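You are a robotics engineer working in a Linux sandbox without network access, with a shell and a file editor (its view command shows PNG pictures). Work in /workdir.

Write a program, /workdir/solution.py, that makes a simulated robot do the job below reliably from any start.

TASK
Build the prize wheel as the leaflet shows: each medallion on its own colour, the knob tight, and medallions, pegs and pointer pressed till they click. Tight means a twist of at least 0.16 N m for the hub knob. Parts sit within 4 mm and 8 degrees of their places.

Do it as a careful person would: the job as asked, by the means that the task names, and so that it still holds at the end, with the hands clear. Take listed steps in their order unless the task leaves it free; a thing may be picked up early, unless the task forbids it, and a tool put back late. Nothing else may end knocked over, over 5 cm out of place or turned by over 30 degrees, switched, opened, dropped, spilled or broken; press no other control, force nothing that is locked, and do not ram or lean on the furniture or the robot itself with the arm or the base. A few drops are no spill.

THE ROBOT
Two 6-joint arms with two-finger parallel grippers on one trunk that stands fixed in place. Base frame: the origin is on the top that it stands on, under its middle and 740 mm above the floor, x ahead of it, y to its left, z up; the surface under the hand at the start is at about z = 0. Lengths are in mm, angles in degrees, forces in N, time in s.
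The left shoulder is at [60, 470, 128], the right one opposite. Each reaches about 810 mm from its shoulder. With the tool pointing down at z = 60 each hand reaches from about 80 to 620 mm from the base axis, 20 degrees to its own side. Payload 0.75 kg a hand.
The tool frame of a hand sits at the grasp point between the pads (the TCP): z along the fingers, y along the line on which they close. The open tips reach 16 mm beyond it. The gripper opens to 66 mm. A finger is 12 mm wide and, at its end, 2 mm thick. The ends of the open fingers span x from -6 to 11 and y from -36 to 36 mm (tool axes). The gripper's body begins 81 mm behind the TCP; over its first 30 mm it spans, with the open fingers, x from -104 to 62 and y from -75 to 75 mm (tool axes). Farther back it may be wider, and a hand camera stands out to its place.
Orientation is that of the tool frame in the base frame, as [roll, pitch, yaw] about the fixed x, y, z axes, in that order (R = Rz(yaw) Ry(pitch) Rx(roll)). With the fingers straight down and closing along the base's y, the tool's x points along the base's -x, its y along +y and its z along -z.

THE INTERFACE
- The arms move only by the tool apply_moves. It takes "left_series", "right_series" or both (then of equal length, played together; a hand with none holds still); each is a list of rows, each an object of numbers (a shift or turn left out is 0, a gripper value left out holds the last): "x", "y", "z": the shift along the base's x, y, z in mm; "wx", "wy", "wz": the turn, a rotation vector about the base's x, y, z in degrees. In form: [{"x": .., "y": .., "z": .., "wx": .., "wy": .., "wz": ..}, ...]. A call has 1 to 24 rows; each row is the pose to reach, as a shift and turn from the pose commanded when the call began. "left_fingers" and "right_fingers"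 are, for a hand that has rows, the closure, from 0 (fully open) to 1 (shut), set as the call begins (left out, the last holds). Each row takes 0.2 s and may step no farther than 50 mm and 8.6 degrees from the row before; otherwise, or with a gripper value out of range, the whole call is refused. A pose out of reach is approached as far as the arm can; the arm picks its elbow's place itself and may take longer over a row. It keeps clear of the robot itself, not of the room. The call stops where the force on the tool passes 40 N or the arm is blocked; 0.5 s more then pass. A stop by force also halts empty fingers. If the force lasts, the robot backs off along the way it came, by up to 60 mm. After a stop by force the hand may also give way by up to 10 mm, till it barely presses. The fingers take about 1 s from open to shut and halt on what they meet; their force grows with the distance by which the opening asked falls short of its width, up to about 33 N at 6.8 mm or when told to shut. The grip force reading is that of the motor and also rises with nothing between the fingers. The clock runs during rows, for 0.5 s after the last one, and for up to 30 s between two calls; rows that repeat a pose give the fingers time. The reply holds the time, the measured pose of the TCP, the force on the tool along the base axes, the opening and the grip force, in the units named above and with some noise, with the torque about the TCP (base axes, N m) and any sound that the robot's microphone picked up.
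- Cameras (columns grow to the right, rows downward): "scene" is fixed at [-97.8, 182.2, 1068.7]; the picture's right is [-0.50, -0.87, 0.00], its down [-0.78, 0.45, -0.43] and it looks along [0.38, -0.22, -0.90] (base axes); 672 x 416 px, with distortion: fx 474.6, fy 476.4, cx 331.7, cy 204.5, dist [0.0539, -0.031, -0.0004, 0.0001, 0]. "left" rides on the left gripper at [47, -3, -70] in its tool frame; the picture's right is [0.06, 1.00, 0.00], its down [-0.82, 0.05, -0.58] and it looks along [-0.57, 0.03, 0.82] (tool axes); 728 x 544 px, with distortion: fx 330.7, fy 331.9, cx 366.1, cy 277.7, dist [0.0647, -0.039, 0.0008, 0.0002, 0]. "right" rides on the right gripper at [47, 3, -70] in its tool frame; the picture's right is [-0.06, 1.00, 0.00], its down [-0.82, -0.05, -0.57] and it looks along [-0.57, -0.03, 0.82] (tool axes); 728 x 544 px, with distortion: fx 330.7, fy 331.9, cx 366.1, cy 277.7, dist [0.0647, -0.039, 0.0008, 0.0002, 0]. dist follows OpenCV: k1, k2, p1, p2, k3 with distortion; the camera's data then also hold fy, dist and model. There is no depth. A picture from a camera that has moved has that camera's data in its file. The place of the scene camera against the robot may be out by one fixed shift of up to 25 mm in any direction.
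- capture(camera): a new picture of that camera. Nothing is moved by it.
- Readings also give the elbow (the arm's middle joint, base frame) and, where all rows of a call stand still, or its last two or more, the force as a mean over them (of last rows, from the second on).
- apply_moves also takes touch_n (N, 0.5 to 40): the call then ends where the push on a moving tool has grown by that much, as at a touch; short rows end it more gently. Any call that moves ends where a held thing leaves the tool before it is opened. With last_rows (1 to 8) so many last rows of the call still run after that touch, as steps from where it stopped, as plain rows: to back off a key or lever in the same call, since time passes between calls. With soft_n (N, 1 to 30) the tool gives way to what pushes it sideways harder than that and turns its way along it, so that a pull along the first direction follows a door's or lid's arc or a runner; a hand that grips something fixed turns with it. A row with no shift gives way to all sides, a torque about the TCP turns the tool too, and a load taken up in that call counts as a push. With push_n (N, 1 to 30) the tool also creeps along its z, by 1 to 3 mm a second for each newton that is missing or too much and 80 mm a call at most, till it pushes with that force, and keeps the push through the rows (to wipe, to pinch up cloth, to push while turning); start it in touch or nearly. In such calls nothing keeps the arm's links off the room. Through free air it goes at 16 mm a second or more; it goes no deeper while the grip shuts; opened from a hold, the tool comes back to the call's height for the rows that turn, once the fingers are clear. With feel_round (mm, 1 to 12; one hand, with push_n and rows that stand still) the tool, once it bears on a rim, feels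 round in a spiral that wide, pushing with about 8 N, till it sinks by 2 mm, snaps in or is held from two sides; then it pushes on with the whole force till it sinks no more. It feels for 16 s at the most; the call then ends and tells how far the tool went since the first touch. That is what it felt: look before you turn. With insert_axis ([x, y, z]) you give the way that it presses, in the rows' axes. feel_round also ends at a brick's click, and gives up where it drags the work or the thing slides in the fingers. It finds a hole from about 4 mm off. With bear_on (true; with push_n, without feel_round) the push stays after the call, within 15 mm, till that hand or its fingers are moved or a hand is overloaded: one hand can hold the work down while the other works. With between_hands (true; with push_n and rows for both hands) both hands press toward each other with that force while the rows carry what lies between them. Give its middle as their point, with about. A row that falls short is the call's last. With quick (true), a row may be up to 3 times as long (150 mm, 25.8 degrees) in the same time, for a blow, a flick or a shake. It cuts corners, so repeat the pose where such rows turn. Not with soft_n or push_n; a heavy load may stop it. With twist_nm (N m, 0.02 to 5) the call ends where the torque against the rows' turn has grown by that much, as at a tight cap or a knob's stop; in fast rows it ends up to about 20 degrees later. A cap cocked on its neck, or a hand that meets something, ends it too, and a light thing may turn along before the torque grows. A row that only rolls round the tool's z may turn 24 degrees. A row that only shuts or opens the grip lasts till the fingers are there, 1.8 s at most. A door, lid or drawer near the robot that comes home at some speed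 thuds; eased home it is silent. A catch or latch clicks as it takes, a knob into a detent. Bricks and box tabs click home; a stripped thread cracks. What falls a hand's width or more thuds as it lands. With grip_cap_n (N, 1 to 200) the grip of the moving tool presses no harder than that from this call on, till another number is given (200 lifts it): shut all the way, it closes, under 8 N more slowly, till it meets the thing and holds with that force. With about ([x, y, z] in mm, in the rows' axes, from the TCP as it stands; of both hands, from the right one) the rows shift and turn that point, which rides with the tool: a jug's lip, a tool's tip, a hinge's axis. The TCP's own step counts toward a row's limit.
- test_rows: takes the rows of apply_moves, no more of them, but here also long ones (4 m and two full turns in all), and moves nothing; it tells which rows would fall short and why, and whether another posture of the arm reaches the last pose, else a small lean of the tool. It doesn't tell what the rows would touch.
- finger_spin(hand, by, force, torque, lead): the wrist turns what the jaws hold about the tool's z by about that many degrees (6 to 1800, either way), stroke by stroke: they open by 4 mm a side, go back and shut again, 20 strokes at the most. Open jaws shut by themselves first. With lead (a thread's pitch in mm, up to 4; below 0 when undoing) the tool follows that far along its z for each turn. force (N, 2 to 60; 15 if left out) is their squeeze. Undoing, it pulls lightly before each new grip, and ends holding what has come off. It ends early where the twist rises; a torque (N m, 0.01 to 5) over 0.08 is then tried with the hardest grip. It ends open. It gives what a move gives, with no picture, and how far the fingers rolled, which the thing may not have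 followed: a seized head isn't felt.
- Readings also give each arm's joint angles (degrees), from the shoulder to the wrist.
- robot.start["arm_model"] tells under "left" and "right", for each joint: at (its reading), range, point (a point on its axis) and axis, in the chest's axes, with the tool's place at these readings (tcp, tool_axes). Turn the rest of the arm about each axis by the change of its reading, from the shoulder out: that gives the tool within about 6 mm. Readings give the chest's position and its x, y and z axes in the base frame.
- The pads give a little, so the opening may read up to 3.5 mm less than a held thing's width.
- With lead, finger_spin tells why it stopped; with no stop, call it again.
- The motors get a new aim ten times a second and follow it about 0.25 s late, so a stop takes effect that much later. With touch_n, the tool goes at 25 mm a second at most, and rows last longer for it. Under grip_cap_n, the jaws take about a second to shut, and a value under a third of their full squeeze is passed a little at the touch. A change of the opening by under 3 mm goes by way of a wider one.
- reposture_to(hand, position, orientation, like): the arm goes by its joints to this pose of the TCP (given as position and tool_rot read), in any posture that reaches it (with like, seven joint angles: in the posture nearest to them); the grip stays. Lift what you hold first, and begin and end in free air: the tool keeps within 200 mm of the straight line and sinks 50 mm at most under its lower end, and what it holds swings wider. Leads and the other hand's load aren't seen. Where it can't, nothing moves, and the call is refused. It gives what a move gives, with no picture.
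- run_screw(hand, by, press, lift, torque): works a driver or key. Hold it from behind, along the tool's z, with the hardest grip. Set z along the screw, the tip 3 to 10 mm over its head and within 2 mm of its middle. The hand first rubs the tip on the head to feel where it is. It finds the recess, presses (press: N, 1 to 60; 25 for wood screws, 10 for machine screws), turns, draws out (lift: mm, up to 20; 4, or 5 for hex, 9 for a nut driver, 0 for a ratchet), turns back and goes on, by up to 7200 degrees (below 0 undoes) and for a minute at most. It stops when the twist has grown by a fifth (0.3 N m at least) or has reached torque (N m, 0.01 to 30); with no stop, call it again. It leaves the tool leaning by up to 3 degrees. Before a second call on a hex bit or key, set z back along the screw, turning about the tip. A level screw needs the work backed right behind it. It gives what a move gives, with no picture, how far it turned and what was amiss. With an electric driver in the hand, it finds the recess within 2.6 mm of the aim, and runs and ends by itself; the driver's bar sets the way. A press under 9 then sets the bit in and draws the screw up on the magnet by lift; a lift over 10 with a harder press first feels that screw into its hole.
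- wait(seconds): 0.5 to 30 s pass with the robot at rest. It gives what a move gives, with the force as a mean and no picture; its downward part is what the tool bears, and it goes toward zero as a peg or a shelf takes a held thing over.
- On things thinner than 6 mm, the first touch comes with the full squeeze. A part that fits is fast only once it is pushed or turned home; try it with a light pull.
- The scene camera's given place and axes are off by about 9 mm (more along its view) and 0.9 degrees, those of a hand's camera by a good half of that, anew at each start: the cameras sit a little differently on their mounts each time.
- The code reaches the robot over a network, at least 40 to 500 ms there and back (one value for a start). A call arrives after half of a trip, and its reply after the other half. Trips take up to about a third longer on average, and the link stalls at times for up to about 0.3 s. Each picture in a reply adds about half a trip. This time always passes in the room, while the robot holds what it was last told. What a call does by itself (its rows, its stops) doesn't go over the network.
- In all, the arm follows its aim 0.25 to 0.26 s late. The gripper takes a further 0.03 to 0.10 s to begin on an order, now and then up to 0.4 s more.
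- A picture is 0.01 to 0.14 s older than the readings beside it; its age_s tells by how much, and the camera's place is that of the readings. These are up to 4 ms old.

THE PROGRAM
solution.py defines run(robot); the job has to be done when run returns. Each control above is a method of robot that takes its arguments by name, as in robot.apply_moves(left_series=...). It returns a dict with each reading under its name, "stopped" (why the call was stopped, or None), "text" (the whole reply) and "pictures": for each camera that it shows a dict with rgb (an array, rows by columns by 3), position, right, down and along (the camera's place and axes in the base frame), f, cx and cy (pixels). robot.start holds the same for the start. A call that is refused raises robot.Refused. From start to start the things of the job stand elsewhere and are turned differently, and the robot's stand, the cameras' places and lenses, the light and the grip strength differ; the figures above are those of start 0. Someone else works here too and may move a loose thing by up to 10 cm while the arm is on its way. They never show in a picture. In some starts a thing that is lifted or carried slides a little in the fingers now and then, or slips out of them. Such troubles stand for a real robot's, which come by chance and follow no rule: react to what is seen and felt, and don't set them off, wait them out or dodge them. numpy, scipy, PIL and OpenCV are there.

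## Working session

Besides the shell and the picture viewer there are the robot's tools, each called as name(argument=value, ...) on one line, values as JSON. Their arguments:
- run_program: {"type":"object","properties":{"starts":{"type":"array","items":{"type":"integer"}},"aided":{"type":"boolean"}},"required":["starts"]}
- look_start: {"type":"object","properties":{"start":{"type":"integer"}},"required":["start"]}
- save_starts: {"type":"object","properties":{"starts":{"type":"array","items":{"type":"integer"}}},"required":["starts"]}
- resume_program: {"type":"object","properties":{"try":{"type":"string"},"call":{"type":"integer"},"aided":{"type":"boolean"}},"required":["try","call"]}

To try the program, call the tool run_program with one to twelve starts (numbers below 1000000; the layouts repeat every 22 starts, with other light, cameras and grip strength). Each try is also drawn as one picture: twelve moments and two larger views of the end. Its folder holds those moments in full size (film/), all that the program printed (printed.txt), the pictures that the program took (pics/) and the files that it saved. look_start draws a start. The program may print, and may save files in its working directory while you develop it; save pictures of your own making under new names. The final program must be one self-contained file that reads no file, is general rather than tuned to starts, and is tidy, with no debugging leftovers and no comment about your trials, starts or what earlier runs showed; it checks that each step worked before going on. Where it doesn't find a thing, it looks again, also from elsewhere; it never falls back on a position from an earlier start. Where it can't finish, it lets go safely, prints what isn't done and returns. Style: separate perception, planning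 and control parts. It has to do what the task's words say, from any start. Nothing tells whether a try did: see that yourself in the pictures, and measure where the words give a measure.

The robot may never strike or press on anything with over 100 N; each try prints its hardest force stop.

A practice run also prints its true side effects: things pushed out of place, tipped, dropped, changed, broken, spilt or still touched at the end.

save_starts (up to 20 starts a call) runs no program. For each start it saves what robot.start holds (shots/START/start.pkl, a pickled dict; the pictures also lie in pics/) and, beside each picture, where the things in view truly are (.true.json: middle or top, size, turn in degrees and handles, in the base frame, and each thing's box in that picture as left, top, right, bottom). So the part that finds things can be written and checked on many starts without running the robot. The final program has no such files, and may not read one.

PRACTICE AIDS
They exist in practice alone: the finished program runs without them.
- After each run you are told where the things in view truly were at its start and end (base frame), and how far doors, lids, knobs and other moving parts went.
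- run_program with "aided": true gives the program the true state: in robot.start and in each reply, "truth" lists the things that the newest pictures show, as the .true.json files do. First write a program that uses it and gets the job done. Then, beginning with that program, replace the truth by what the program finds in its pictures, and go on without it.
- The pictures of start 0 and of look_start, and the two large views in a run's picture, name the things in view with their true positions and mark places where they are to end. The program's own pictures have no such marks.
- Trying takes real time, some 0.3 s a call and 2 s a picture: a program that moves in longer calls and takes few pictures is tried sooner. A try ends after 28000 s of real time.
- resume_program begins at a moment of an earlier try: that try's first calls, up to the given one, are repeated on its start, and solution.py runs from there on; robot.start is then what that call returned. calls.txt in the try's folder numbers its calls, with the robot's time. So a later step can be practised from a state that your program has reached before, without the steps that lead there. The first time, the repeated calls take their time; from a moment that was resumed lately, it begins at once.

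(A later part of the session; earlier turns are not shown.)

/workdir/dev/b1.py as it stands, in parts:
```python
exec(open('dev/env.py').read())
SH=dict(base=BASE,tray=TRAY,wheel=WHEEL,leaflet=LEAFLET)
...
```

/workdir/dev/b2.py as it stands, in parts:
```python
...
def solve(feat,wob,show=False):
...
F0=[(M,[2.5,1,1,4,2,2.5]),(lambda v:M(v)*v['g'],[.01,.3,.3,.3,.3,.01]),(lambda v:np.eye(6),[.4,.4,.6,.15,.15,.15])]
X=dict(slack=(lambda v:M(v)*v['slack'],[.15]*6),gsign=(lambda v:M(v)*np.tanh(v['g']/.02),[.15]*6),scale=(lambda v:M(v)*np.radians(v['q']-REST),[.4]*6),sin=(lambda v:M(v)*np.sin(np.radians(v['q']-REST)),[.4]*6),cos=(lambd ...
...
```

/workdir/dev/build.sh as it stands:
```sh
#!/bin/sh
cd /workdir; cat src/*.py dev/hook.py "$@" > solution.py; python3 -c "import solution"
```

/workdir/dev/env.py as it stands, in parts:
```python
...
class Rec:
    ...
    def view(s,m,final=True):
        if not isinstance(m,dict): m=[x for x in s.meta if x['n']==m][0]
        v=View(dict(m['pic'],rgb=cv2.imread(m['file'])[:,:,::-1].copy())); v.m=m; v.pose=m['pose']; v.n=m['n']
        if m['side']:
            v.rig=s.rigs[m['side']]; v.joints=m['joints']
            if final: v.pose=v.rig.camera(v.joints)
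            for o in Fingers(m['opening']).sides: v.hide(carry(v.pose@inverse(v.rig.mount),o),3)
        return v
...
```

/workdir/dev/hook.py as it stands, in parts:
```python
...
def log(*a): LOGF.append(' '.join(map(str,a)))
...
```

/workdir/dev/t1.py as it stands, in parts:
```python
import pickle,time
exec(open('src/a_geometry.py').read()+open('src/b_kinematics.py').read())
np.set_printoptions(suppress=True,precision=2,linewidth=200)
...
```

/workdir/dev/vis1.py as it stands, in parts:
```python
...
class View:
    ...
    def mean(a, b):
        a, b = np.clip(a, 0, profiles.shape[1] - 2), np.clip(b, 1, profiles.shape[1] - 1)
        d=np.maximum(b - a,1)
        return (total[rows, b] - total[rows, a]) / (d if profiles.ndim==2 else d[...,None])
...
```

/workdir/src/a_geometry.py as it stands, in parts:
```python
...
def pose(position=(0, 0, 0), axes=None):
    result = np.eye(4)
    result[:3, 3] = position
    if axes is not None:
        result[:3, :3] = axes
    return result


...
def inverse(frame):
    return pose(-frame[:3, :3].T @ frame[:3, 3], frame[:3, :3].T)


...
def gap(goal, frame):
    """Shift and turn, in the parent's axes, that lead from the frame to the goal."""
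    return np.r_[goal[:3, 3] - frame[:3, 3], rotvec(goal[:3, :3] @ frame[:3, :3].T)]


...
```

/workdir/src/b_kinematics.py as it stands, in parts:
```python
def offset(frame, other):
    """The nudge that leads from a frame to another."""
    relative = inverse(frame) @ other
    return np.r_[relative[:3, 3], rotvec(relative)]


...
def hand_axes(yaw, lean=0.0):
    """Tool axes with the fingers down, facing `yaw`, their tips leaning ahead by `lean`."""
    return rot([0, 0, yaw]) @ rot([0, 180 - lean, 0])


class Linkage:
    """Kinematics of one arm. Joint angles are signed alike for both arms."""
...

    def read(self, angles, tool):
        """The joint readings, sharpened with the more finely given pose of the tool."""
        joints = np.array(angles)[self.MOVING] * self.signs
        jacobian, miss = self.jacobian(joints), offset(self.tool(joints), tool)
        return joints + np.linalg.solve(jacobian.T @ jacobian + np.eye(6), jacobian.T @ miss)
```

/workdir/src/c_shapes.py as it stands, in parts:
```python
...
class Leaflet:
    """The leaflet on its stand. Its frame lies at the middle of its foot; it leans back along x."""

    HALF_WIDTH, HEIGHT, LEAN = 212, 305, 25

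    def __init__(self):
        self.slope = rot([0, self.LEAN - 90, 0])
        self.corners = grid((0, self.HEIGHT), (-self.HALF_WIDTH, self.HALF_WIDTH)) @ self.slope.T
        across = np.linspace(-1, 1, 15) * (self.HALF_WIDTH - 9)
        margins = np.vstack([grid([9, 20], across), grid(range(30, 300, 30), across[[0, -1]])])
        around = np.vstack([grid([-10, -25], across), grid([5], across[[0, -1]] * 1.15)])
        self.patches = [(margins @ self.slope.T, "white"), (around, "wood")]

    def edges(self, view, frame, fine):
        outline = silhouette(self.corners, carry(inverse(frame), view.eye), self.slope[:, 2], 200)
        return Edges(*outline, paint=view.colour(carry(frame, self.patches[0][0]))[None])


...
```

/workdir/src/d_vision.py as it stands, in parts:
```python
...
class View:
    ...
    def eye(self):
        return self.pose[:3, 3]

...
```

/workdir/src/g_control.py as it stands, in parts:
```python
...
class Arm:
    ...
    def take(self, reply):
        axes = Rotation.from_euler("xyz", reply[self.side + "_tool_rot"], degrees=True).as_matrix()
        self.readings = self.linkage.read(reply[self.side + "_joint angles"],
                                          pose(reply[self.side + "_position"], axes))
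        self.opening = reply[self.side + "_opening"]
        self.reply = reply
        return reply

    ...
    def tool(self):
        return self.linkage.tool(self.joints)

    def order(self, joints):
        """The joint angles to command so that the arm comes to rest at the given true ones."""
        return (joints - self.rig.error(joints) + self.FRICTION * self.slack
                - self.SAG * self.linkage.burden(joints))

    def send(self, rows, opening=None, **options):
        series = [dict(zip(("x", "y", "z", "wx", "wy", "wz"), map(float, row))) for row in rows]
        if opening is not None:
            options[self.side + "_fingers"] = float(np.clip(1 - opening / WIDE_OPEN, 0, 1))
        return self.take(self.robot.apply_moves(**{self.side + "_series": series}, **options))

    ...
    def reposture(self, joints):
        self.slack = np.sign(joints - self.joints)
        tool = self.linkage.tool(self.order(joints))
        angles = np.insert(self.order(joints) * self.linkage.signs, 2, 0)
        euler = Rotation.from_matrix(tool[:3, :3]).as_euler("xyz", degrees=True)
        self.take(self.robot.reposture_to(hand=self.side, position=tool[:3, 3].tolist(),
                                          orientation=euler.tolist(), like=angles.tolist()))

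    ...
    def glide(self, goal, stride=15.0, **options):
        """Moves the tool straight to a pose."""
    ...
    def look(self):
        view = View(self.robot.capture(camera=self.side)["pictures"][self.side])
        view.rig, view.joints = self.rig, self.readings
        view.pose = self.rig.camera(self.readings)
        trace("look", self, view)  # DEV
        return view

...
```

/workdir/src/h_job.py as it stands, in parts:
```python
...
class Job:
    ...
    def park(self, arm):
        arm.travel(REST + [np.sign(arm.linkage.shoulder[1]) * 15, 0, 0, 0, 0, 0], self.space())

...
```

```bash
cd /workdir && cat > dev/b3.py <<'E'
exec(open('dev/b2.py').read().split("if __name__")[0])
for d in ('runs/005_start21','runs/005_start5','runs/006_start2'):
    R=Rec(d); E=[]
    for m in R.meta[1:]:
        r=R.rigs[m['side']]; p=m['pic']; T=pose(p['position'],Rotation.from_matrix(np.array([p['right'],p['down'],p['along']]).T).as_matrix())
        E.append(offset(r.linkage.tool(m['joints'])@r.given,T))
    print(d,np.std(E,0),np.abs(E).max(0))
solve(F0+[X['foot']],[.15]*6,slice(1,None))
E
python3 dev/b3.py
```

```text
runs/005_start21 [0.72 0.65 0.52 0.1  0.11 0.15] [1.91 1.56 1.66 0.27 0.41 0.39]
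runs/005_start5 [0.88 0.46 0.37 0.09 0.08 0.09] [2.15 1.32 1.12 0.26 0.23 0.36]
runs/006_start2 [1.   0.68 0.53 0.13 0.11 0.11] [2.12 1.71 1.3  0.35 0.24 0.41]
{'base.cor': -0.4, 'base.hx': -0.32, 'base.hy': -0.38, 'base.outb': -0.04, 'base.zb': 0.42, 'base.zt': 1.52, 'leaflet.h': 1.26, 'leaflet.hw': -1.97, 'leaflet.lean': 4.93, 'leaflet.z': 8.03, 'tray.cor': -1.64, 'tray.hx': -1.54, 'tray.hy': -1.17, 'tray.outb': 0.24, 'tray.zb': 0.21, 'tray.zt': 2.55, 'wheel.face': 3.64, 'wheel.gap': 0.03, 'wheel.hub': -0.2, 'wheel.hz': 3.49, 'wheel.paint': -1.22, 'wheel.rat': -0.76, 'wheel.ri': -0.25, 'wheel.ro': -0.16, 'wheel.rz': 3.39}
t21 l [ 0.   -0.1   0.03 -0.03 -0.27 -0.  ] [-0.14  0.62 -1.2  -0.17 -0.16 -0.08] [ 0.02 -0.55  0.61  0.1  -0.05  0.02]
t21 r [ 0.    0.08 -0.07 -0.15 -0.25 -0.  ] [-0.14  0.29 -0.06 -0.01  0.05  0.07] [-0.01  0.56 -0.35 -0.05 -0.48  0.  ]
rt5 l [ 0.   -0.26 -0.11  0.09 -0.1  -0.  ] [-0.04  0.34 -1.21 -0.15 -0.06 -0.05] [ 0.01 -0.91 -0.31  0.32  0.18 -0.  ]
rt5 r [ 0.    0.29 -0.07 -0.25 -0.02 -0.  ] [ 0.15 -0.14  0.43 -0.09  0.06  0.01] [-0.    0.91  0.56 -0.15 -0.57  0.  ]
rt1 l [ 0.   -0.16 -0.11  0.02 -0.07 -0.  ] [ 0.01  0.21 -1.51 -0.17 -0.1  -0.07] [ 0.01 -1.27 -0.3   0.24 -0.08 -0.  ]
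rt1 r [ 0.    0.21 -0.09 -0.24 -0.32 -0.  ] [ 0.72  0.16 -0.22 -0.07  0.07 -0.05] [ 0.01  1.29 -0.27  0.04  0.19  0.01]
t10 l [ 0.   -0.88 -0.08 -0.17 -0.18  0.  ] [ 0.26  0.46 -0.43 -0.06 -0.16 -0.14] [-0.01 -0.34 -0.38  0.82  0.37  0.02]
t10 r [ 0.    0.2  -0.05  0.09 -0.24  0.  ] [-0.41 -0.02  0.73  0.04  0.1   0.13] [ 0.01  0.38 -0.34  0.22 -0.34 -0.01]
t12 l [ 0.   -0.4   0.01 -0.28 -0.1  -0.  ] [-0.2   0.5  -1.04 -0.17 -0.16 -0.08] [ 0.01  0.17 -1.96  0.61 -0.05  0.01]
t12 r [ 0.   -0.06  0.01  0.21  0.24 -0.  ] [ 0.06 -0.33  0.63  0.01  0.05  0.02] [-0.01 -0.16 -0.4  -0.24 -0.29  0.  ]
t17 l [ 0.   -0.71  0.01 -0.31 -0.15 -0.  ] [-0.2   0.49 -0.87 -0.03 -0.17 -0.07] [ 0.01  0.23 -1.32  1.06  0.38 -0.  ]
t17 r [ 0.    0.21  0.02 -0.02 -0.19  0.  ] [ 0.38  0.49  0.01  0.04  0.05 -0.03] [ 0.   -0.23  0.74 -0.56  0.19  0.01]
t19 l [0.   0.12 0.01 0.01 0.05 0.  ] [-0.23  0.08 -0.36  0.   -0.04  0.  ] [-0.01  0.67  0.77  0.35  0.31 -0.01]
t19 r [ 0.    0.08 -0.01 -0.23 -0.32  0.  ] [ 0.79  0.32  1.08  0.02 -0.   -0.12] [ 0.02 -0.66 -0.22  0.05 -0.19 -0.01]
rt2 l [ 0.   -0.75  0.24  0.08 -0.28 -0.  ] [-0.79  0.7  -2.27 -0.12 -0.05  0.07] [ 0.01  2.33 -0.79  0.56 -0.02  0.02]
rt2 r [ 0.   -0.05  0.07 -0.21 -0.13  0.  ] [ 0.28  0.13 -1.09 -0.16  0.02 -0.04] [-0.02 -2.34  0.47 -0.03 -0.05  0.  ]
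rt6 l [ 0.   -0.16 -0.01 -0.33 -0.19 -0.  ] [ 0.12 -0.01  0.35  0.01  0.04  0.03] [-0.   -1.01  0.4   0.7   0.19 -0.01]
rt6 r [ 0.   -0.03 -0.1  -0.3  -0.17  0.  ] [ 0.04  0.38 -0.33 -0.   -0.04 -0.04] [0.01 1.02 0.89 0.23 0.03 0.01]
rt9 l [ 0.   -0.35 -0.07 -0.14 -0.06 -0.  ] [-0.27  0.53 -0.87 -0.   -0.1  -0.04] [-0.01 -0.74 -0.36  0.27 -0.01 -0.01]
rt9 r [ 0.    0.12  0.09 -0.31 -0.3  -0.  ] [ 0.05  0.48 -0.26 -0.08  0.11  0.06] [ 0.02  0.75 -0.01 -0.22  0.25  0.01]
```

```bash
cd /workdir && python3 - <<'E'
s=open('src/b_kinematics.py').read()
i=s.index('    def read(')
s=s[:i]+'''    def sharpen(self, joints, tool):
        """Rough joint angles, mended so that they give the tool's pose."""
        jacobian, miss = self.jacobian(joints), offset(self.tool(joints), tool)
        return joints + np.linalg.solve(jacobian.T @ jacobian + np.eye(6) / 100, jacobian.T @ miss)
'''
open('src/b_kinematics.py','w').write(s)
s=open('src/g_control.py').read()
s=s.replace('''        self.readings = self.linkage.read(reply[self.side + "_joint angles"],
                                          pose(reply[self.side + "_position"], axes))
''','''        angles = np.array(reply[self.side + "_joint angles"])[Linkage.MOVING] * self.linkage.signs
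        self.readings = self.linkage.sharpen(angles, pose(reply[self.side + "_position"], axes))
''')
s=s.replace('''        view.rig, view.joints = self.rig''','''        self.readings = self.linkage.sharpen(self.readings, view.pose @ inverse(self.rig.given))
        view.rig, view.joints = self.rig''')
open('src/g_control.py','w').write(s)
s=open('dev/env.py').read()
s=s.replace("v.m=m; v.pose=m['pose']; v.n=m['n']","v.m=m; raw=v.pose; v.pose=m['pose']; v.n=m['n']").replace("v.joints=m['joints']\n","v.joints=m['joints']=v.rig.linkage.sharpen(m['joints'],raw@inverse(v.rig.given))\n")
open('dev/env.py','w').write(s)
s=open('src/c_shapes.py').read()
s=s.replace("212, 305, 25","210, 305, 28")
open('src/c_shapes.py','w').write(s)
E
python3 dev/b1.py >/dev/null; python3 dev/b2.py; cat > dev/b3.py <<'E'
exec(open('dev/b2.py').read().split("if __name__")[0])
solve(F0,[.06]*6,slice(1,None))
E
python3 dev/b3.py
cat > dev/x2.py <<'E'
def main(job):
    a=job.right; job.park(a)
    for p,stride in (((400,-150,200),40),((400,-150,120),20),((400,-150,100),4),((402,-148,100),4),((300,-300,150),40)):
        g=pose(p,hand_axes(40,10)); a.glide(g,stride); q=a.linkage.solve(g); t=a.reply['clock']
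        for s in (.5,.5,1,2,4,8):
            a.take(job.robot.r.wait(seconds=s)); log('   %.1f'%(a.reply['clock']-t),gap(a.tool,g)[:3],(a.joints-q)*a.slack)
E
dev/build.sh dev/x2.py
```

```text
0.03 none (32351, 26657) [('slack', 32196), ('gsign', 32166), ('scale', 31772), ('sin', 31674), ('cos', 31934), ('foot', 30536)]
0.06 none (28345, 21446) [('slack', 28365), ('gsign', 28303), ('scale', 28060), ('sin', 27980), ('cos', 28214), ('foot', 27378)]
0.12 none (26073, 17538) [('slack', 26176), ('gsign', 26106), ('scale', 25965), ('sin', 25916), ('cos', 26051), ('foot', 25636)]
0.2 none (25463, 15487) [('slack', 25570), ('gsign', 25507), ('scale', 25431), ('sin', 25400), ('cos', 25465), ('foot', 25239)]
{'base.cor': -0.09, 'base.hx': -0.0, 'base.hy': -0.07, 'base.outb': -0.07, 'base.zb': -0.63, 'base.zt': 0.18, 'leaflet.h': -3.86, 'leaflet.hw': 0.46, 'leaflet.lean': 2.05, 'leaflet.z': 6.67, 'tray.cor': -1.61, 'tray.hx': -1.37, 'tray.hy': -1.11, 'tray.outb': 0.52, 'tray.zb': -0.36, 'tray.zt': 1.33, 'wheel.face': 2.4, 'wheel.gap': 0.03, 'wheel.hub': -0.17, 'wheel.hz': 2.37, 'wheel.paint': -0.9, 'wheel.rat': -0.56, 'wheel.ri': -0.18, 'wheel.ro': -0.12, 'wheel.rz': 2.2}
t21 l [ 0.    0.08  0.15  0.35 -0.34  0.  ] [ 0.54  1.89 -1.51 -0.13 -0.1  -0.15]
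t21 r [ 0.    0.11 -0.06 -0.3  -0.33 -0.  ] [-0.24  0.34 -0.61  0.    0.07  0.1 ]
rt5 l [ 0.   -0.15 -0.13  0.61 -0.06 -0.  ] [-0.25  0.9  -1.7  -0.1  -0.01  0.02]
rt5 r [ 0.    0.31 -0.06 -0.23  0.1   0.  ] [ 0.83  0.09 -0.   -0.08  0.16  0.  ]
rt1 l [ 0.    0.01 -0.15  0.64 -0.15 -0.  ] [ 0.11  1.23 -1.79 -0.18 -0.13 -0.1 ]
rt1 r [ 0.   -0.14 -0.05  0.19  0.05  0.  ] [ 0.97 -0.79  0.27 -0.07  0.14 -0.04]
t10 l [ 0.   -0.53 -0.07  0.23 -0.43 -0.  ] [ 0.32  0.67 -0.59 -0.06 -0.09 -0.1 ]
t10 r [ 0.    0.22 -0.    0.31  0.09  0.  ] [-0.17  0.64  1.4   0.    0.13  0.11]
t12 l [ 0.    0.37  0.09  0.23 -0.08 -0.  ] [ 0.29  0.91 -0.57  0.07  0.01 -0.03]
t12 r [0.   0.15 0.05 0.18 0.09 0.  ] [-0.37 -1.55 -0.37 -0.09 -0.06 -0.02]
t17 l [ 0.   -0.19  0.13 -0.06 -0.44 -0.  ] [ 0.17  1.13 -0.48  0.25 -0.15 -0.12]
t17 r [ 0.    0.1   0.04 -0.   -0.12  0.  ] [ 0.12  1.96  0.23  0.03 -0.01 -0.04]
t19 l [0.   0.31 0.04 0.45 0.24 0.  ] [-0.36  0.76 -0.15  0.07  0.03  0.06]
t19 r [ 0.    0.1  -0.14  0.19 -0.15  0.  ] [ 1.05 -0.    0.92  0.09  0.06 -0.11]
rt2 l [ 0.    0.25  0.35  0.64  0.08 -0.  ] [-0.17  0.62 -2.98 -0.19  0.08  0.08]
rt2 r [ 0.   -0.13  0.17 -0.28 -0.03  0.  ] [-0.66 -0.08 -0.72 -0.1  -0.03  0.06]
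rt6 l [ 0.   -0.01  0.14  0.05 -0.43  0.  ] [-0.08  0.04  0.36  0.25  0.09  0.09]
rt6 r [ 0.   -0.1  -0.08 -0.19 -0.27  0.  ] [-0.43  0.72 -0.07  0.11 -0.08  0.  ]
rt9 l [ 0.   -0.24 -0.05  0.75 -0.03 -0.  ] [-0.62  0.73 -0.99 -0.03 -0.13 -0.01]
rt9 r [ 0.   -0.15  0.44  0.18 -0.13  0.  ] [ 1.1   0.18  0.54 -0.07  0.19 -0.02]
```

run_program(starts=[2], aided=true)

```text
start 2: the program ran to its end; ended at 120 s after 36 calls; force stops 0; side effects: none; picture: runs/007_start2/film.png
truly, at the start (base frame, mm): wheel base middle [266.0, -21.0, 45.0], turned -90.0 degrees; nylon bearing middle [344.0, -530.0, 6.0], turned -73.0 degrees; prize wheel middle [261.0, 300.0, 20.0], turned -95.0 degrees; long spacer middle [116.0, -252.0, 29.0], turned -9.0 degrees; red medallion middle [233.0, -313.0, 15.0], turned 5.0 degrees; yellow medallion middle [67.0, -190.0, 11.0], turned -25.0 degrees; green medallion middle [417.0, -236.0, 11.0], turned 171.0 degrees; blue medallion middle [414.0, -50.0, 11.0], turned -163.0 degrees; white medallion middle [306.0, -305.0, 15.0], turned -5.0 degrees; hub knob middle [412.0, -183.0, 9.0], turned -72.0 degrees; black medallion middle [343.0, -223.0, 15.0], turned 38.0 degrees; brass peg middle [125.0, -125.0, 15.0], turned 129.0 degrees; brass peg middle [408.0, -302.0, 15.0], turned 82.0 degrees; brass peg middle [309.0, -346.0, 19.0], turned -171.0 degrees; brass peg middle [232.0, -376.0, 19.0], turned 102.0 degrees; brass peg middle [204.0, -233.0, 19.0], turned -141.0 degrees
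truly, at the end (base frame, mm): wheel base middle [266.0, -21.0, 45.0], turned -90.0 degrees; nylon bearing middle [344.0, -530.0, 6.0], turned -73.0 degrees; prize wheel middle [261.0, 300.0, 20.0], turned -95.0 degrees; long spacer middle [116.0, -252.0, 29.0], turned -9.0 degrees; red medallion middle [233.0, -313.0, 15.0], turned 5.0 degrees; yellow medallion middle [67.0, -190.0, 11.0], turned -25.0 degrees; green medallion middle [417.0, -236.0, 11.0], turned 171.0 degrees; blue medallion middle [414.0, -50.0, 11.0], turned -163.0 degrees; white medallion middle [306.0, -305.0, 15.0], turned -5.0 degrees; hub knob middle [412.0, -183.0, 9.0], turned -72.0 degrees; black medallion middle [343.0, -223.0, 15.0], turned 38.0 degrees; brass peg middle [125.0, -125.0, 15.0], turned 129.0 degrees; brass peg middle [408.0, -302.0, 15.0], turned 82.0 degrees; brass peg middle [309.0, -346.0, 19.0], turned -171.0 degrees; brass peg middle [232.0, -376.0, 19.0], turned 102.0 degrees; brass peg middle [204.0, -233.0, 19.0], turned -141.0 degrees
calls 6 real 57 robot 8
```

```bash
cd /workdir && grep -v '^#' runs/007_start2/log.txt | cut -c1-110
```

```text
      miss [ 0.18 -0.1   0.18 -0.24 -0.14  0.2 ] dq [ 0.18 -0.09  0.02 -0.2  -0.14 -0.04] q [-15. -30. 112.   
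      miss [-0.4  -2.4  -2.2   0.1   0.34 -0.25] dq [-0.32 -0.26  0.77  0.32 -0.33 -0.07] q [44. 14. 77. -1. 7
   1.4 [ 0.9 -1.1 -1.7] [-0.31  0.26  0.09  0.14  0.22  0.08]
   2.8 [ 1.  -0.9 -1.6] [-0.3   0.23  0.06  0.14  0.11  0.06]
   4.7 [ 1.1 -0.7 -1.5] [-0.29  0.27  0.14  0.14  0.15  0.05]
   7.6 [ 1.1 -0.3 -1. ] [-0.26  0.32  0.31  0.14  0.26  0.12]
   12.6 [ 1.1  0.1 -0.9] [-0.22  0.31  0.3   0.13  0.17  0.08]
   21.5 [ 1.2  0.5 -1.1] [-0.2   0.38  0.37  0.14  0.17  0.16]
      miss [ 0.   -1.8  -0.7  -0.19  0.23 -0.4 ] dq [-0.15 -0.01  0.11 -0.03  0.2   0.26] q [44. 17. 89. -1. 6
   1.4 [ 0.1 -1.9 -2.5] [-0.17  0.03  0.43  0.03  0.26  0.25]
   2.9 [-0.  -1.9 -2.8] [-0.12  0.03  0.48  0.13  0.31  0.24]
   4.8 [-0.4 -2.1 -3.1] [-0.1   0.03  0.54  0.13  0.26  0.25]
   7.8 [-0.6 -2.2 -3.5] [-0.1   0.01  0.64  0.13  0.34  0.26]
   12.7 [-0.6 -2.2 -4.3] [-0.1   0.12  0.63  0.12  0.34  0.26]
   21.6 [-1.2 -1.9 -4.8] [-0.02  0.16  0.66  0.13  0.31  0.34]
      miss [-0.9   1.4   4.3   0.33 -0.24  0.12] dq [ 0.17 -0.44 -0.14  0.07  0.18  0.03] q [44. 18. 91. -1. 6
   1.4 [-1.3  1.1  3.7] [ 0.17 -0.44 -0.04  0.1  -0.18  0.08]
   2.8 [-1.5  1.1  3.5] [ 0.19 -0.4  -0.08  0.11 -0.27  0.07]
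   4.7 [-1.6  1.1  3.2] [ 0.2  -0.39 -0.03  0.1  -0.21  0.06]
   7.7 [-1.8  1.3  2.6] [ 0.23 -0.3  -0.06  0.1  -0.25  0.03]
   12.6 [-2.3  1.2  2.1] [ 0.26 -0.29  0.01  0.12 -0.27  0.11]
   21.6 [-2.6  1.4  1.3] [ 0.3  -0.19  0.02  0.12 -0.27  0.06]
      miss [ 2.5   1.7   4.8   0.44 -0.67 -0.02] dq [ 0.   -0.21 -0.54 -0.17 -0.03  0.08] q [44. 18. 90. -1. 6
   1.4 [2.8 1.8 4.9] [ 0.01 -0.16  0.63  0.19 -0.01  0.13]
   2.8 [3.  1.8 5. ] [ 0.02 -0.2   0.59  0.19  0.09  0.12]
   4.7 [3.3 2.3 5.1] [ 0.   -0.11  0.75  0.2   0.03  0.13]
   7.7 [3.7 2.4 5.2] [ 0.03 -0.05  0.86  0.19 -0.02  0.11]
   12.6 [4.3 2.3 5.3] [ 0.08 -0.04  0.87  0.21  0.07  0.15]
   21.5 [5.1 2.1 5.2] [0.12 0.05 0.99 0.33 0.03 0.24]
      miss [-5.1  -1.   -1.6   0.02  0.28  0.24] dq [ 0.3  -0.69  0.91  0.19 -0.01  0.01] q [ 35. -16. 123.   
   1.4 [-5.9 -1.3 -2.1] [-0.27  0.69  0.99  0.3   0.13  0.17]
   2.8 [-6.  -1.5 -2.2] [-0.24  0.72  1.04  0.31  0.11  0.2 ]
   4.8 [-6.1 -1.6 -2.3] [-0.16  0.73  1.07  0.43  0.11  0.33]
   7.7 [-6.3 -1.8 -2.3] [-0.16  0.72  1.05  0.42  0.21  0.33]
   12.6 [-6.5 -2.1 -2.5] [-0.14  0.78  1.14  0.4   0.18  0.24]
   21.5 [-6.6 -2.5 -2.8] [-0.08  0.82  1.24  0.42  0.13  0.31]
```

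```bash
cd /workdir && cat > dev/x2.py <<'E'
def main(job):
    a=job.right; K=a.linkage; q0=K.solve(pose((330,-60,130),hand_axes(57,12)))
    a.reposture(q0); c0=a.order(q0); cur=[c0]; rng=np.random.default_rng(0); F=a.FRICTION
    def go(qs):
        o=K.tool(cur[0]); a.send([gap(K.tool(q),o) for q in qs]); cur[0]=qs[-1]
    def alt(hi,lo,n,rep): return [c0+F*x*(-1)**i for i,x in enumerate(np.linspace(hi,lo,n)) for _ in range(rep)]+[c0]
    V={'plain':[c0]*3,'1:3-1x12':alt(3,1,12,1),'1:2.2-.9x18':alt(2.2,.9,18,1),'1:2-1x6':alt(2,1,6,1),'2:1.6-.7x9':alt(1.6,.7,9,2),'2:1.3-.9x5':alt(1.3,.9,5,2)}
    for k,rows in V.items():
        E=[]
        for i in range(8):
            d=rng.choice([-1,1],6)*rng.uniform(1,1.6,6) if i%2==0 else -d
            go([c0+d]*2+[c0+d*.5,c0]+rows); E.append(np.r_[a.readings-c0,gap(K.tool(a.readings),K.tool(c0))[:3]])
        log('R',k,np.mean(E,0)[:6],np.std(E,0))
    for sg in (1,-1):
        go(alt(2.2,.9,18,1)); r0=a.readings
        for x in (.75,1,1.25,1.5,1.75,2,2.5,3):
            go([c0+F*x*sg]*2); log('R step',x*sg,(a.readings-r0)/F)
    go(alt(2.2,.9,18,1))
    for x in (1,1.3,1.6,1.6,2,2,2.5,3,-1.3,-1.6,-2,-2.5,-3):
        r=a.readings; c=c0+r-r0; go([c,c+F*x,c]); log('R pulse',x,(a.readings-r)/F)
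E
dev/build.sh dev/x2.py
```

```text
(no output)
```

run_program(starts=[2,5], aided=true)

```text
start 2: the program ran to its end; ended at 0 s after 1 calls; force stops 0; side effects: none; picture: runs/008_start2/film.png
truly, at the start (base frame, mm): wheel base middle [266.0, -21.0, 45.0], turned -90.0 degrees; nylon bearing middle [344.0, -530.0, 6.0], turned -73.0 degrees; prize wheel middle [261.0, 300.0, 20.0], turned -95.0 degrees; long spacer middle [116.0, -252.0, 29.0], turned -9.0 degrees; red medallion middle [233.0, -313.0, 15.0], turned 5.0 degrees; yellow medallion middle [67.0, -190.0, 11.0], turned -25.0 degrees; green medallion middle [417.0, -236.0, 11.0], turned 171.0 degrees; blue medallion middle [414.0, -50.0, 11.0], turned -163.0 degrees; white medallion middle [306.0, -305.0, 15.0], turned -5.0 degrees; hub knob middle [412.0, -183.0, 9.0], turned -72.0 degrees; black medallion middle [343.0, -223.0, 15.0], turned 38.0 degrees; brass peg middle [125.0, -125.0, 15.0], turned 129.0 degrees; brass peg middle [408.0, -302.0, 15.0], turned 82.0 degrees; brass peg middle [309.0, -346.0, 19.0], turned -171.0 degrees; brass peg middle [232.0, -376.0, 19.0], turned 102.0 degrees; brass peg middle [204.0, -233.0, 19.0], turned -141.0 degrees
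truly, at the end (base frame, mm): wheel base middle [266.0, -21.0, 45.0], turned -90.0 degrees; nylon bearing middle [344.0, -530.0, 6.0], turned -73.0 degrees; prize wheel middle [261.0, 300.0, 20.0], turned -95.0 degrees; long spacer middle [116.0, -252.0, 29.0], turned -9.0 degrees; red medallion middle [233.0, -313.0, 15.0], turned 5.0 degrees; yellow medallion middle [67.0, -190.0, 11.0], turned -25.0 degrees; green medallion middle [417.0, -236.0, 11.0], turned 171.0 degrees; blue medallion middle [414.0, -50.0, 11.0], turned -163.0 degrees; white medallion middle [306.0, -305.0, 15.0], turned -5.0 degrees; hub knob middle [412.0, -183.0, 9.0], turned -72.0 degrees; black medallion middle [343.0, -223.0, 15.0], turned 38.0 degrees; brass peg middle [125.0, -125.0, 15.0], turned 129.0 degrees; brass peg middle [408.0, -302.0, 15.0], turned 82.0 degrees; brass peg middle [309.0, -346.0, 19.0], turned -171.0 degrees; brass peg middle [232.0, -376.0, 19.0], turned 102.0 degrees; brass peg middle [204.0, -233.0, 19.0], turned -141.0 degrees
^^^^^^^^^^^^^^^^^^^^^^^^^^^^
                                      orientation=euler.tolist(), like=angles.tolist()))
                                      ^^^^^^^^^^^^^^^^^^^^^^^^^^^^^^^^^^^^^^^^^^^^^^^^^
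  File "solution.py", line 997, in f
    t=time.time(); s.n+=1; r=getattr(s.r,k)(**a); s.t+=time.time()-t
                             ~~~~~~~~~~~~~~^^^^^
           ~~~~~~~~~~~~^^
Refused: it found no way there; nothing moved

calls 1 real 0 robot 0

start 5: the program ran to its end; ended at 18 s after 10 calls; force stops 0; side effects: none; picture: runs/008_start5/film.png
truly, at the start (base frame, mm): wheel base middle [308.0, 90.0, 45.0], turned -90.0 degrees; nylon bearing middle [328.0, -412.0, 6.0], turned 49.0 degrees; prize wheel middle [324.0, 401.0, 20.0], turned -67.0 degrees; long spacer middle [274.0, -215.0, 33.0], turned -10.0 degrees; red medallion middle [276.0, -120.0, 15.0], turned 20.0 degrees; yellow medallion middle [482.0, -236.0, 11.0], turned 26.0 degrees; green medallion middle [134.0, -96.0, 11.0], turned -98.0 degrees; blue medallion middle [171.0, -349.0, 11.0], turned -51.0 degrees; white medallion middle [289.0, -169.0, 15.0], turned 162.0 degrees; hub knob middle [391.0, -130.0, 13.0], turned -30.0 degrees; black medallion middle [471.0, -143.0, 11.0], turned -140.0 degrees; brass peg middle [136.0, -221.0, 15.0], turned 109.0 degrees; brass peg middle [216.0, -210.0, 10.0], turned 149.0 degrees; brass peg middle [311.0, -253.0, 19.0], turned 61.0 degrees; brass peg middle [283.0, -295.0, 19.0], turned 86.0 degrees; brass peg middle [141.0, -290.0, 15.0], turned -33.0 degrees
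truly, at the end (base frame, mm): wheel base middle [308.0, 90.0, 45.0], turned -90.0 degrees; prize wheel middle [324.0, 401.0, 20.0], turned -67.0 degrees; long spacer middle [274.0, -215.0, 33.0], turned -10.0 degrees; red medallion middle [276.0, -120.0, 15.0], turned 20.0 degrees; yellow medallion middle [482.0, -236.0, 11.0], turned 26.0 degrees; green medallion middle [134.0, -96.0, 11.0], turned -98.0 degrees; blue medallion middle [171.0, -349.0, 11.0], turned -51.0 degrees; white medallion middle [289.0, -169.0, 15.0], turned 162.0 degrees; hub knob middle [391.0, -130.0, 13.0], turned -30.0 degrees; black medallion middle [471.0, -143.0, 11.0], turned -140.0 degrees; brass peg middle [136.0, -221.0, 15.0], turned 109.0 degrees; brass peg middle [216.0, -210.0, 10.0], turned 149.0 degrees; brass peg middle [311.0, -253.0, 19.0], turned 61.0 degrees; brass peg middle [283.0, -295.0, 19.0], turned 86.0 degrees; brass peg middle [141.0, -290.0, 15.0], turned -33.0 degrees; brass peg middle [400.0, -50.0, 6.0], turned 176.0 degrees
64, in send
    return self.take(self.robot.apply_moves(**{self.side + "_series": series}, **options))
                     ~~~~~~~~~~~~~~~~~~~~~~^^^^^^^^^^^^^^^^^^^^^^^^^^^^^^^^^^^^^^^^^^^^^^
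  File "solution.py", line 997, in f
    t=time.time(); s.n+=1; r=getattr(s.r,k)(**a); s.t+=time.time()-t
                             ~~~~~~~~~~~~~~^^^^^
           ~~~~~~~~~~~~^^
Refused: row 6 steps farther than a row can; nothing moved

calls 10 real 9 robot 8
```

```bash
cd /workdir && grep -h '^R' runs/008_start*/log.txt | cut -c1-140
```

```text
Refused: it found no way there; nothing moved
R plain [-0.02  1.14  0.48 -0.04  0.08  0.01] [0.29 0.55 0.5  0.13 0.19 0.31 2.51 2.1  5.98]
Refused: row 6 steps farther than a row can; nothing moved
```

```bash
cd /workdir && python3 - <<'E'
s=open('dev/x2.py').read()
s=s.replace("    a.reposture(q0)","    job.park(job.left); a.reposture(q0)").replace("def alt(hi,lo,n,rep): return [c0+F*x","def alt(hi,lo,n,rep,s=1): return [c0+F*[1,1,s,1,1,1]*x").replace("'1:3-1x12':alt(3,1,12,1)","'opp 1:3-1x12':alt(3,1,12,1,-1),'opp 1:2-.8x12':alt(2,.8,12,1,-1)")
open('dev/x2.py','w').write(s)
E
dev/build.sh dev/x2.py
```

```text
(no output)
```

run_program(starts=[5], aided=true)

```text
start 5: the program ran to its end; ended at 264 s after 90 calls; force stops 0; side effects: none; picture: runs/009_start5/film.png
truly, at the start (base frame, mm): wheel base middle [308.0, 90.0, 45.0], turned -90.0 degrees; nylon bearing middle [328.0, -412.0, 6.0], turned 49.0 degrees; prize wheel middle [324.0, 401.0, 20.0], turned -67.0 degrees; long spacer middle [274.0, -215.0, 33.0], turned -10.0 degrees; red medallion middle [276.0, -120.0, 15.0], turned 20.0 degrees; yellow medallion middle [482.0, -236.0, 11.0], turned 26.0 degrees; green medallion middle [134.0, -96.0, 11.0], turned -98.0 degrees; blue medallion middle [171.0, -349.0, 11.0], turned -51.0 degrees; white medallion middle [289.0, -169.0, 15.0], turned 162.0 degrees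; hub knob middle [391.0, -130.0, 13.0], turned -30.0 degrees; black medallion middle [471.0, -143.0, 11.0], turned -140.0 degrees; brass peg middle [136.0, -221.0, 15.0], turned 109.0 degrees; brass peg middle [216.0, -210.0, 10.0], turned 149.0 degrees; brass peg middle [311.0, -253.0, 19.0], turned 61.0 degrees; brass peg middle [283.0, -295.0, 19.0], turned 86.0 degrees; brass peg middle [141.0, -290.0, 15.0], turned -33.0 degrees
truly, at the end (base frame, mm): wheel base middle [308.0, 90.0, 45.0], turned -90.0 degrees; prize wheel middle [324.0, 401.0, 20.0], turned -67.0 degrees; long spacer middle [274.0, -215.0, 33.0], turned -10.0 degrees; red medallion middle [276.0, -120.0, 15.0], turned 20.0 degrees; yellow medallion middle [482.0, -236.0, 11.0], turned 26.0 degrees; green medallion middle [134.0, -96.0, 11.0], turned -98.0 degrees; blue medallion middle [171.0, -349.0, 11.0], turned -51.0 degrees; white medallion middle [289.0, -169.0, 15.0], turned 162.0 degrees; hub knob middle [391.0, -130.0, 13.0], turned -30.0 degrees; black medallion middle [471.0, -143.0, 11.0], turned -140.0 degrees; brass peg middle [136.0, -221.0, 15.0], turned 109.0 degrees; brass peg middle [216.0, -210.0, 10.0], turned 149.0 degrees; brass peg middle [283.0, -295.0, 19.0], turned 86.0 degrees; brass peg middle [141.0, -290.0, 15.0], turned -33.0 degrees; brass peg middle [400.0, -50.0, 6.0], turned 176.0 degrees; red pointer middle [480.0, -319.0, 10.0], turned 83.0 degrees
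calls 90 real 136 robot 135
```

```bash
cd /workdir && grep -h '^R' runs/009_start*/log.txt | cut -c1-140
```

```text
R plain [-0.01  1.14  0.43 -0.07  0.19  0.01] [0.29 0.57 0.3  0.14 0.13 0.37 2.43 1.58 5.34]
R opp 1:3-1x12 [ 0.06  1.19  0.63 -0.04 -0.06 -0.01] [0.07 0.09 0.14 0.12 0.17 0.11 0.33 0.41 1.04]
R opp 1:2-.8x12 [0.07 1.23 0.63 0.03 0.02 0.  ] [0.07 0.16 0.09 0.04 0.13 0.11 0.53 0.68 1.1 ]
R 1:2.2-.9x18 [ 0.05  1.05  0.65 -0.07  0.06  0.02] [0.08 0.06 0.07 0.1  0.09 0.09 0.59 0.8  0.79]
R 1:2-1x6 [ 0.03  1.18  0.54 -0.07  0.02 -0.06] [0.08 0.14 0.13 0.04 0.16 0.13 0.56 0.68 0.9 ]
R 2:1.6-.7x9 [ 0.02  1.08  0.74 -0.05  0.15 -0.01] [0.07 0.14 0.16 0.08 0.13 0.09 0.55 0.54 0.98]
R 2:1.3-.9x5 [0.04 1.07 0.77 0.02 0.11 0.08] [0.08 0.07 0.12 0.06 0.19 0.1  0.44 0.78 0.79]
R step 0.75 [ 0.15 -0.04  0.16 -0.03  0.29  0.08]
R step 1 [ 0.15  0.07  0.37 -0.06  1.81  0.09]
R step 1.25 [ 0.15 -0.02  0.68 -0.06  1.1   0.09]
R step 1.5 [0.11 0.09 1.05 0.1  0.76 1.02]
R step 1.75 [0.4  0.09 1.58 0.03 0.29 1.19]
R step 2 [0.75 0.21 1.92 0.04 0.66 1.13]
R step 2.5 [0.82 1.15 2.06 2.13 1.9  1.25]
R step 3 [1.32 1.92 2.18 2.18 3.16 2.75]
R step -0.75 [-0.05 -0.07 -0.01 -1.59 -1.05  0.05]
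R step -1 [-0.14 -0.06 -0.08 -1.59  0.47 -0.  ]
R step -1.25 [-0.26 -0.29 -0.39 -2.56 -0.31 -0.12]
R step -1.5 [-0.25 -0.35 -0.98 -2.55  1.28 -0.11]
R step -1.75 [-0.34 -0.49 -1.14 -3.53  0.34 -0.21]
R step -2 [-0.87 -0.56 -1.76 -2.89  0.7  -0.37]
R step -2.5 [-0.77 -1.1  -2.42 -3.92  1.   -1.33]
R step -3 [-1.12 -1.85 -2.34 -3.8  -2.38 -1.27]
R pulse 1 [ 0.02 -0.08  0.07 -1.19  2.06  0.24]
R pulse 1.3 [ 0.1   0.17 -0.09 -1.4   1.67  0.81]
R pulse 1.6 [ 0.01 -0.02  0.23 -0.9   2.69  0.9 ]
R pulse 1.6 [ 0.37  0.07 -0.06 -0.46  2.64  1.26]
R pulse 2 [-0.01  0.21  0.52 -0.33  2.1   1.03]
R pulse 2 [ 0.41  0.14  0.55 -1.41  2.34  1.21]
R pulse 2.5 [ 0.71  0.36  0.89 -0.33  0.99  1.44]
R pulse 3 [ 1.02  0.67  0.94 -0.7   0.96  1.19]
R pulse -1.3 [ 0.3  -0.17  0.25 -2.26 -0.75  0.33]
R pulse -1.6 [ 0.   -0.35 -0.05 -1.72 -1.11  0.08]
R pulse -2 [-0.27 -0.75  0.24 -0.57 -1.25 -0.28]
R pulse -2.5 [-0.32 -0.68 -0.43 -1.58  0.09 -0.39]
R pulse -3 [-0.16 -0.92 -1.1  -1.16  2.66  0.08]
```

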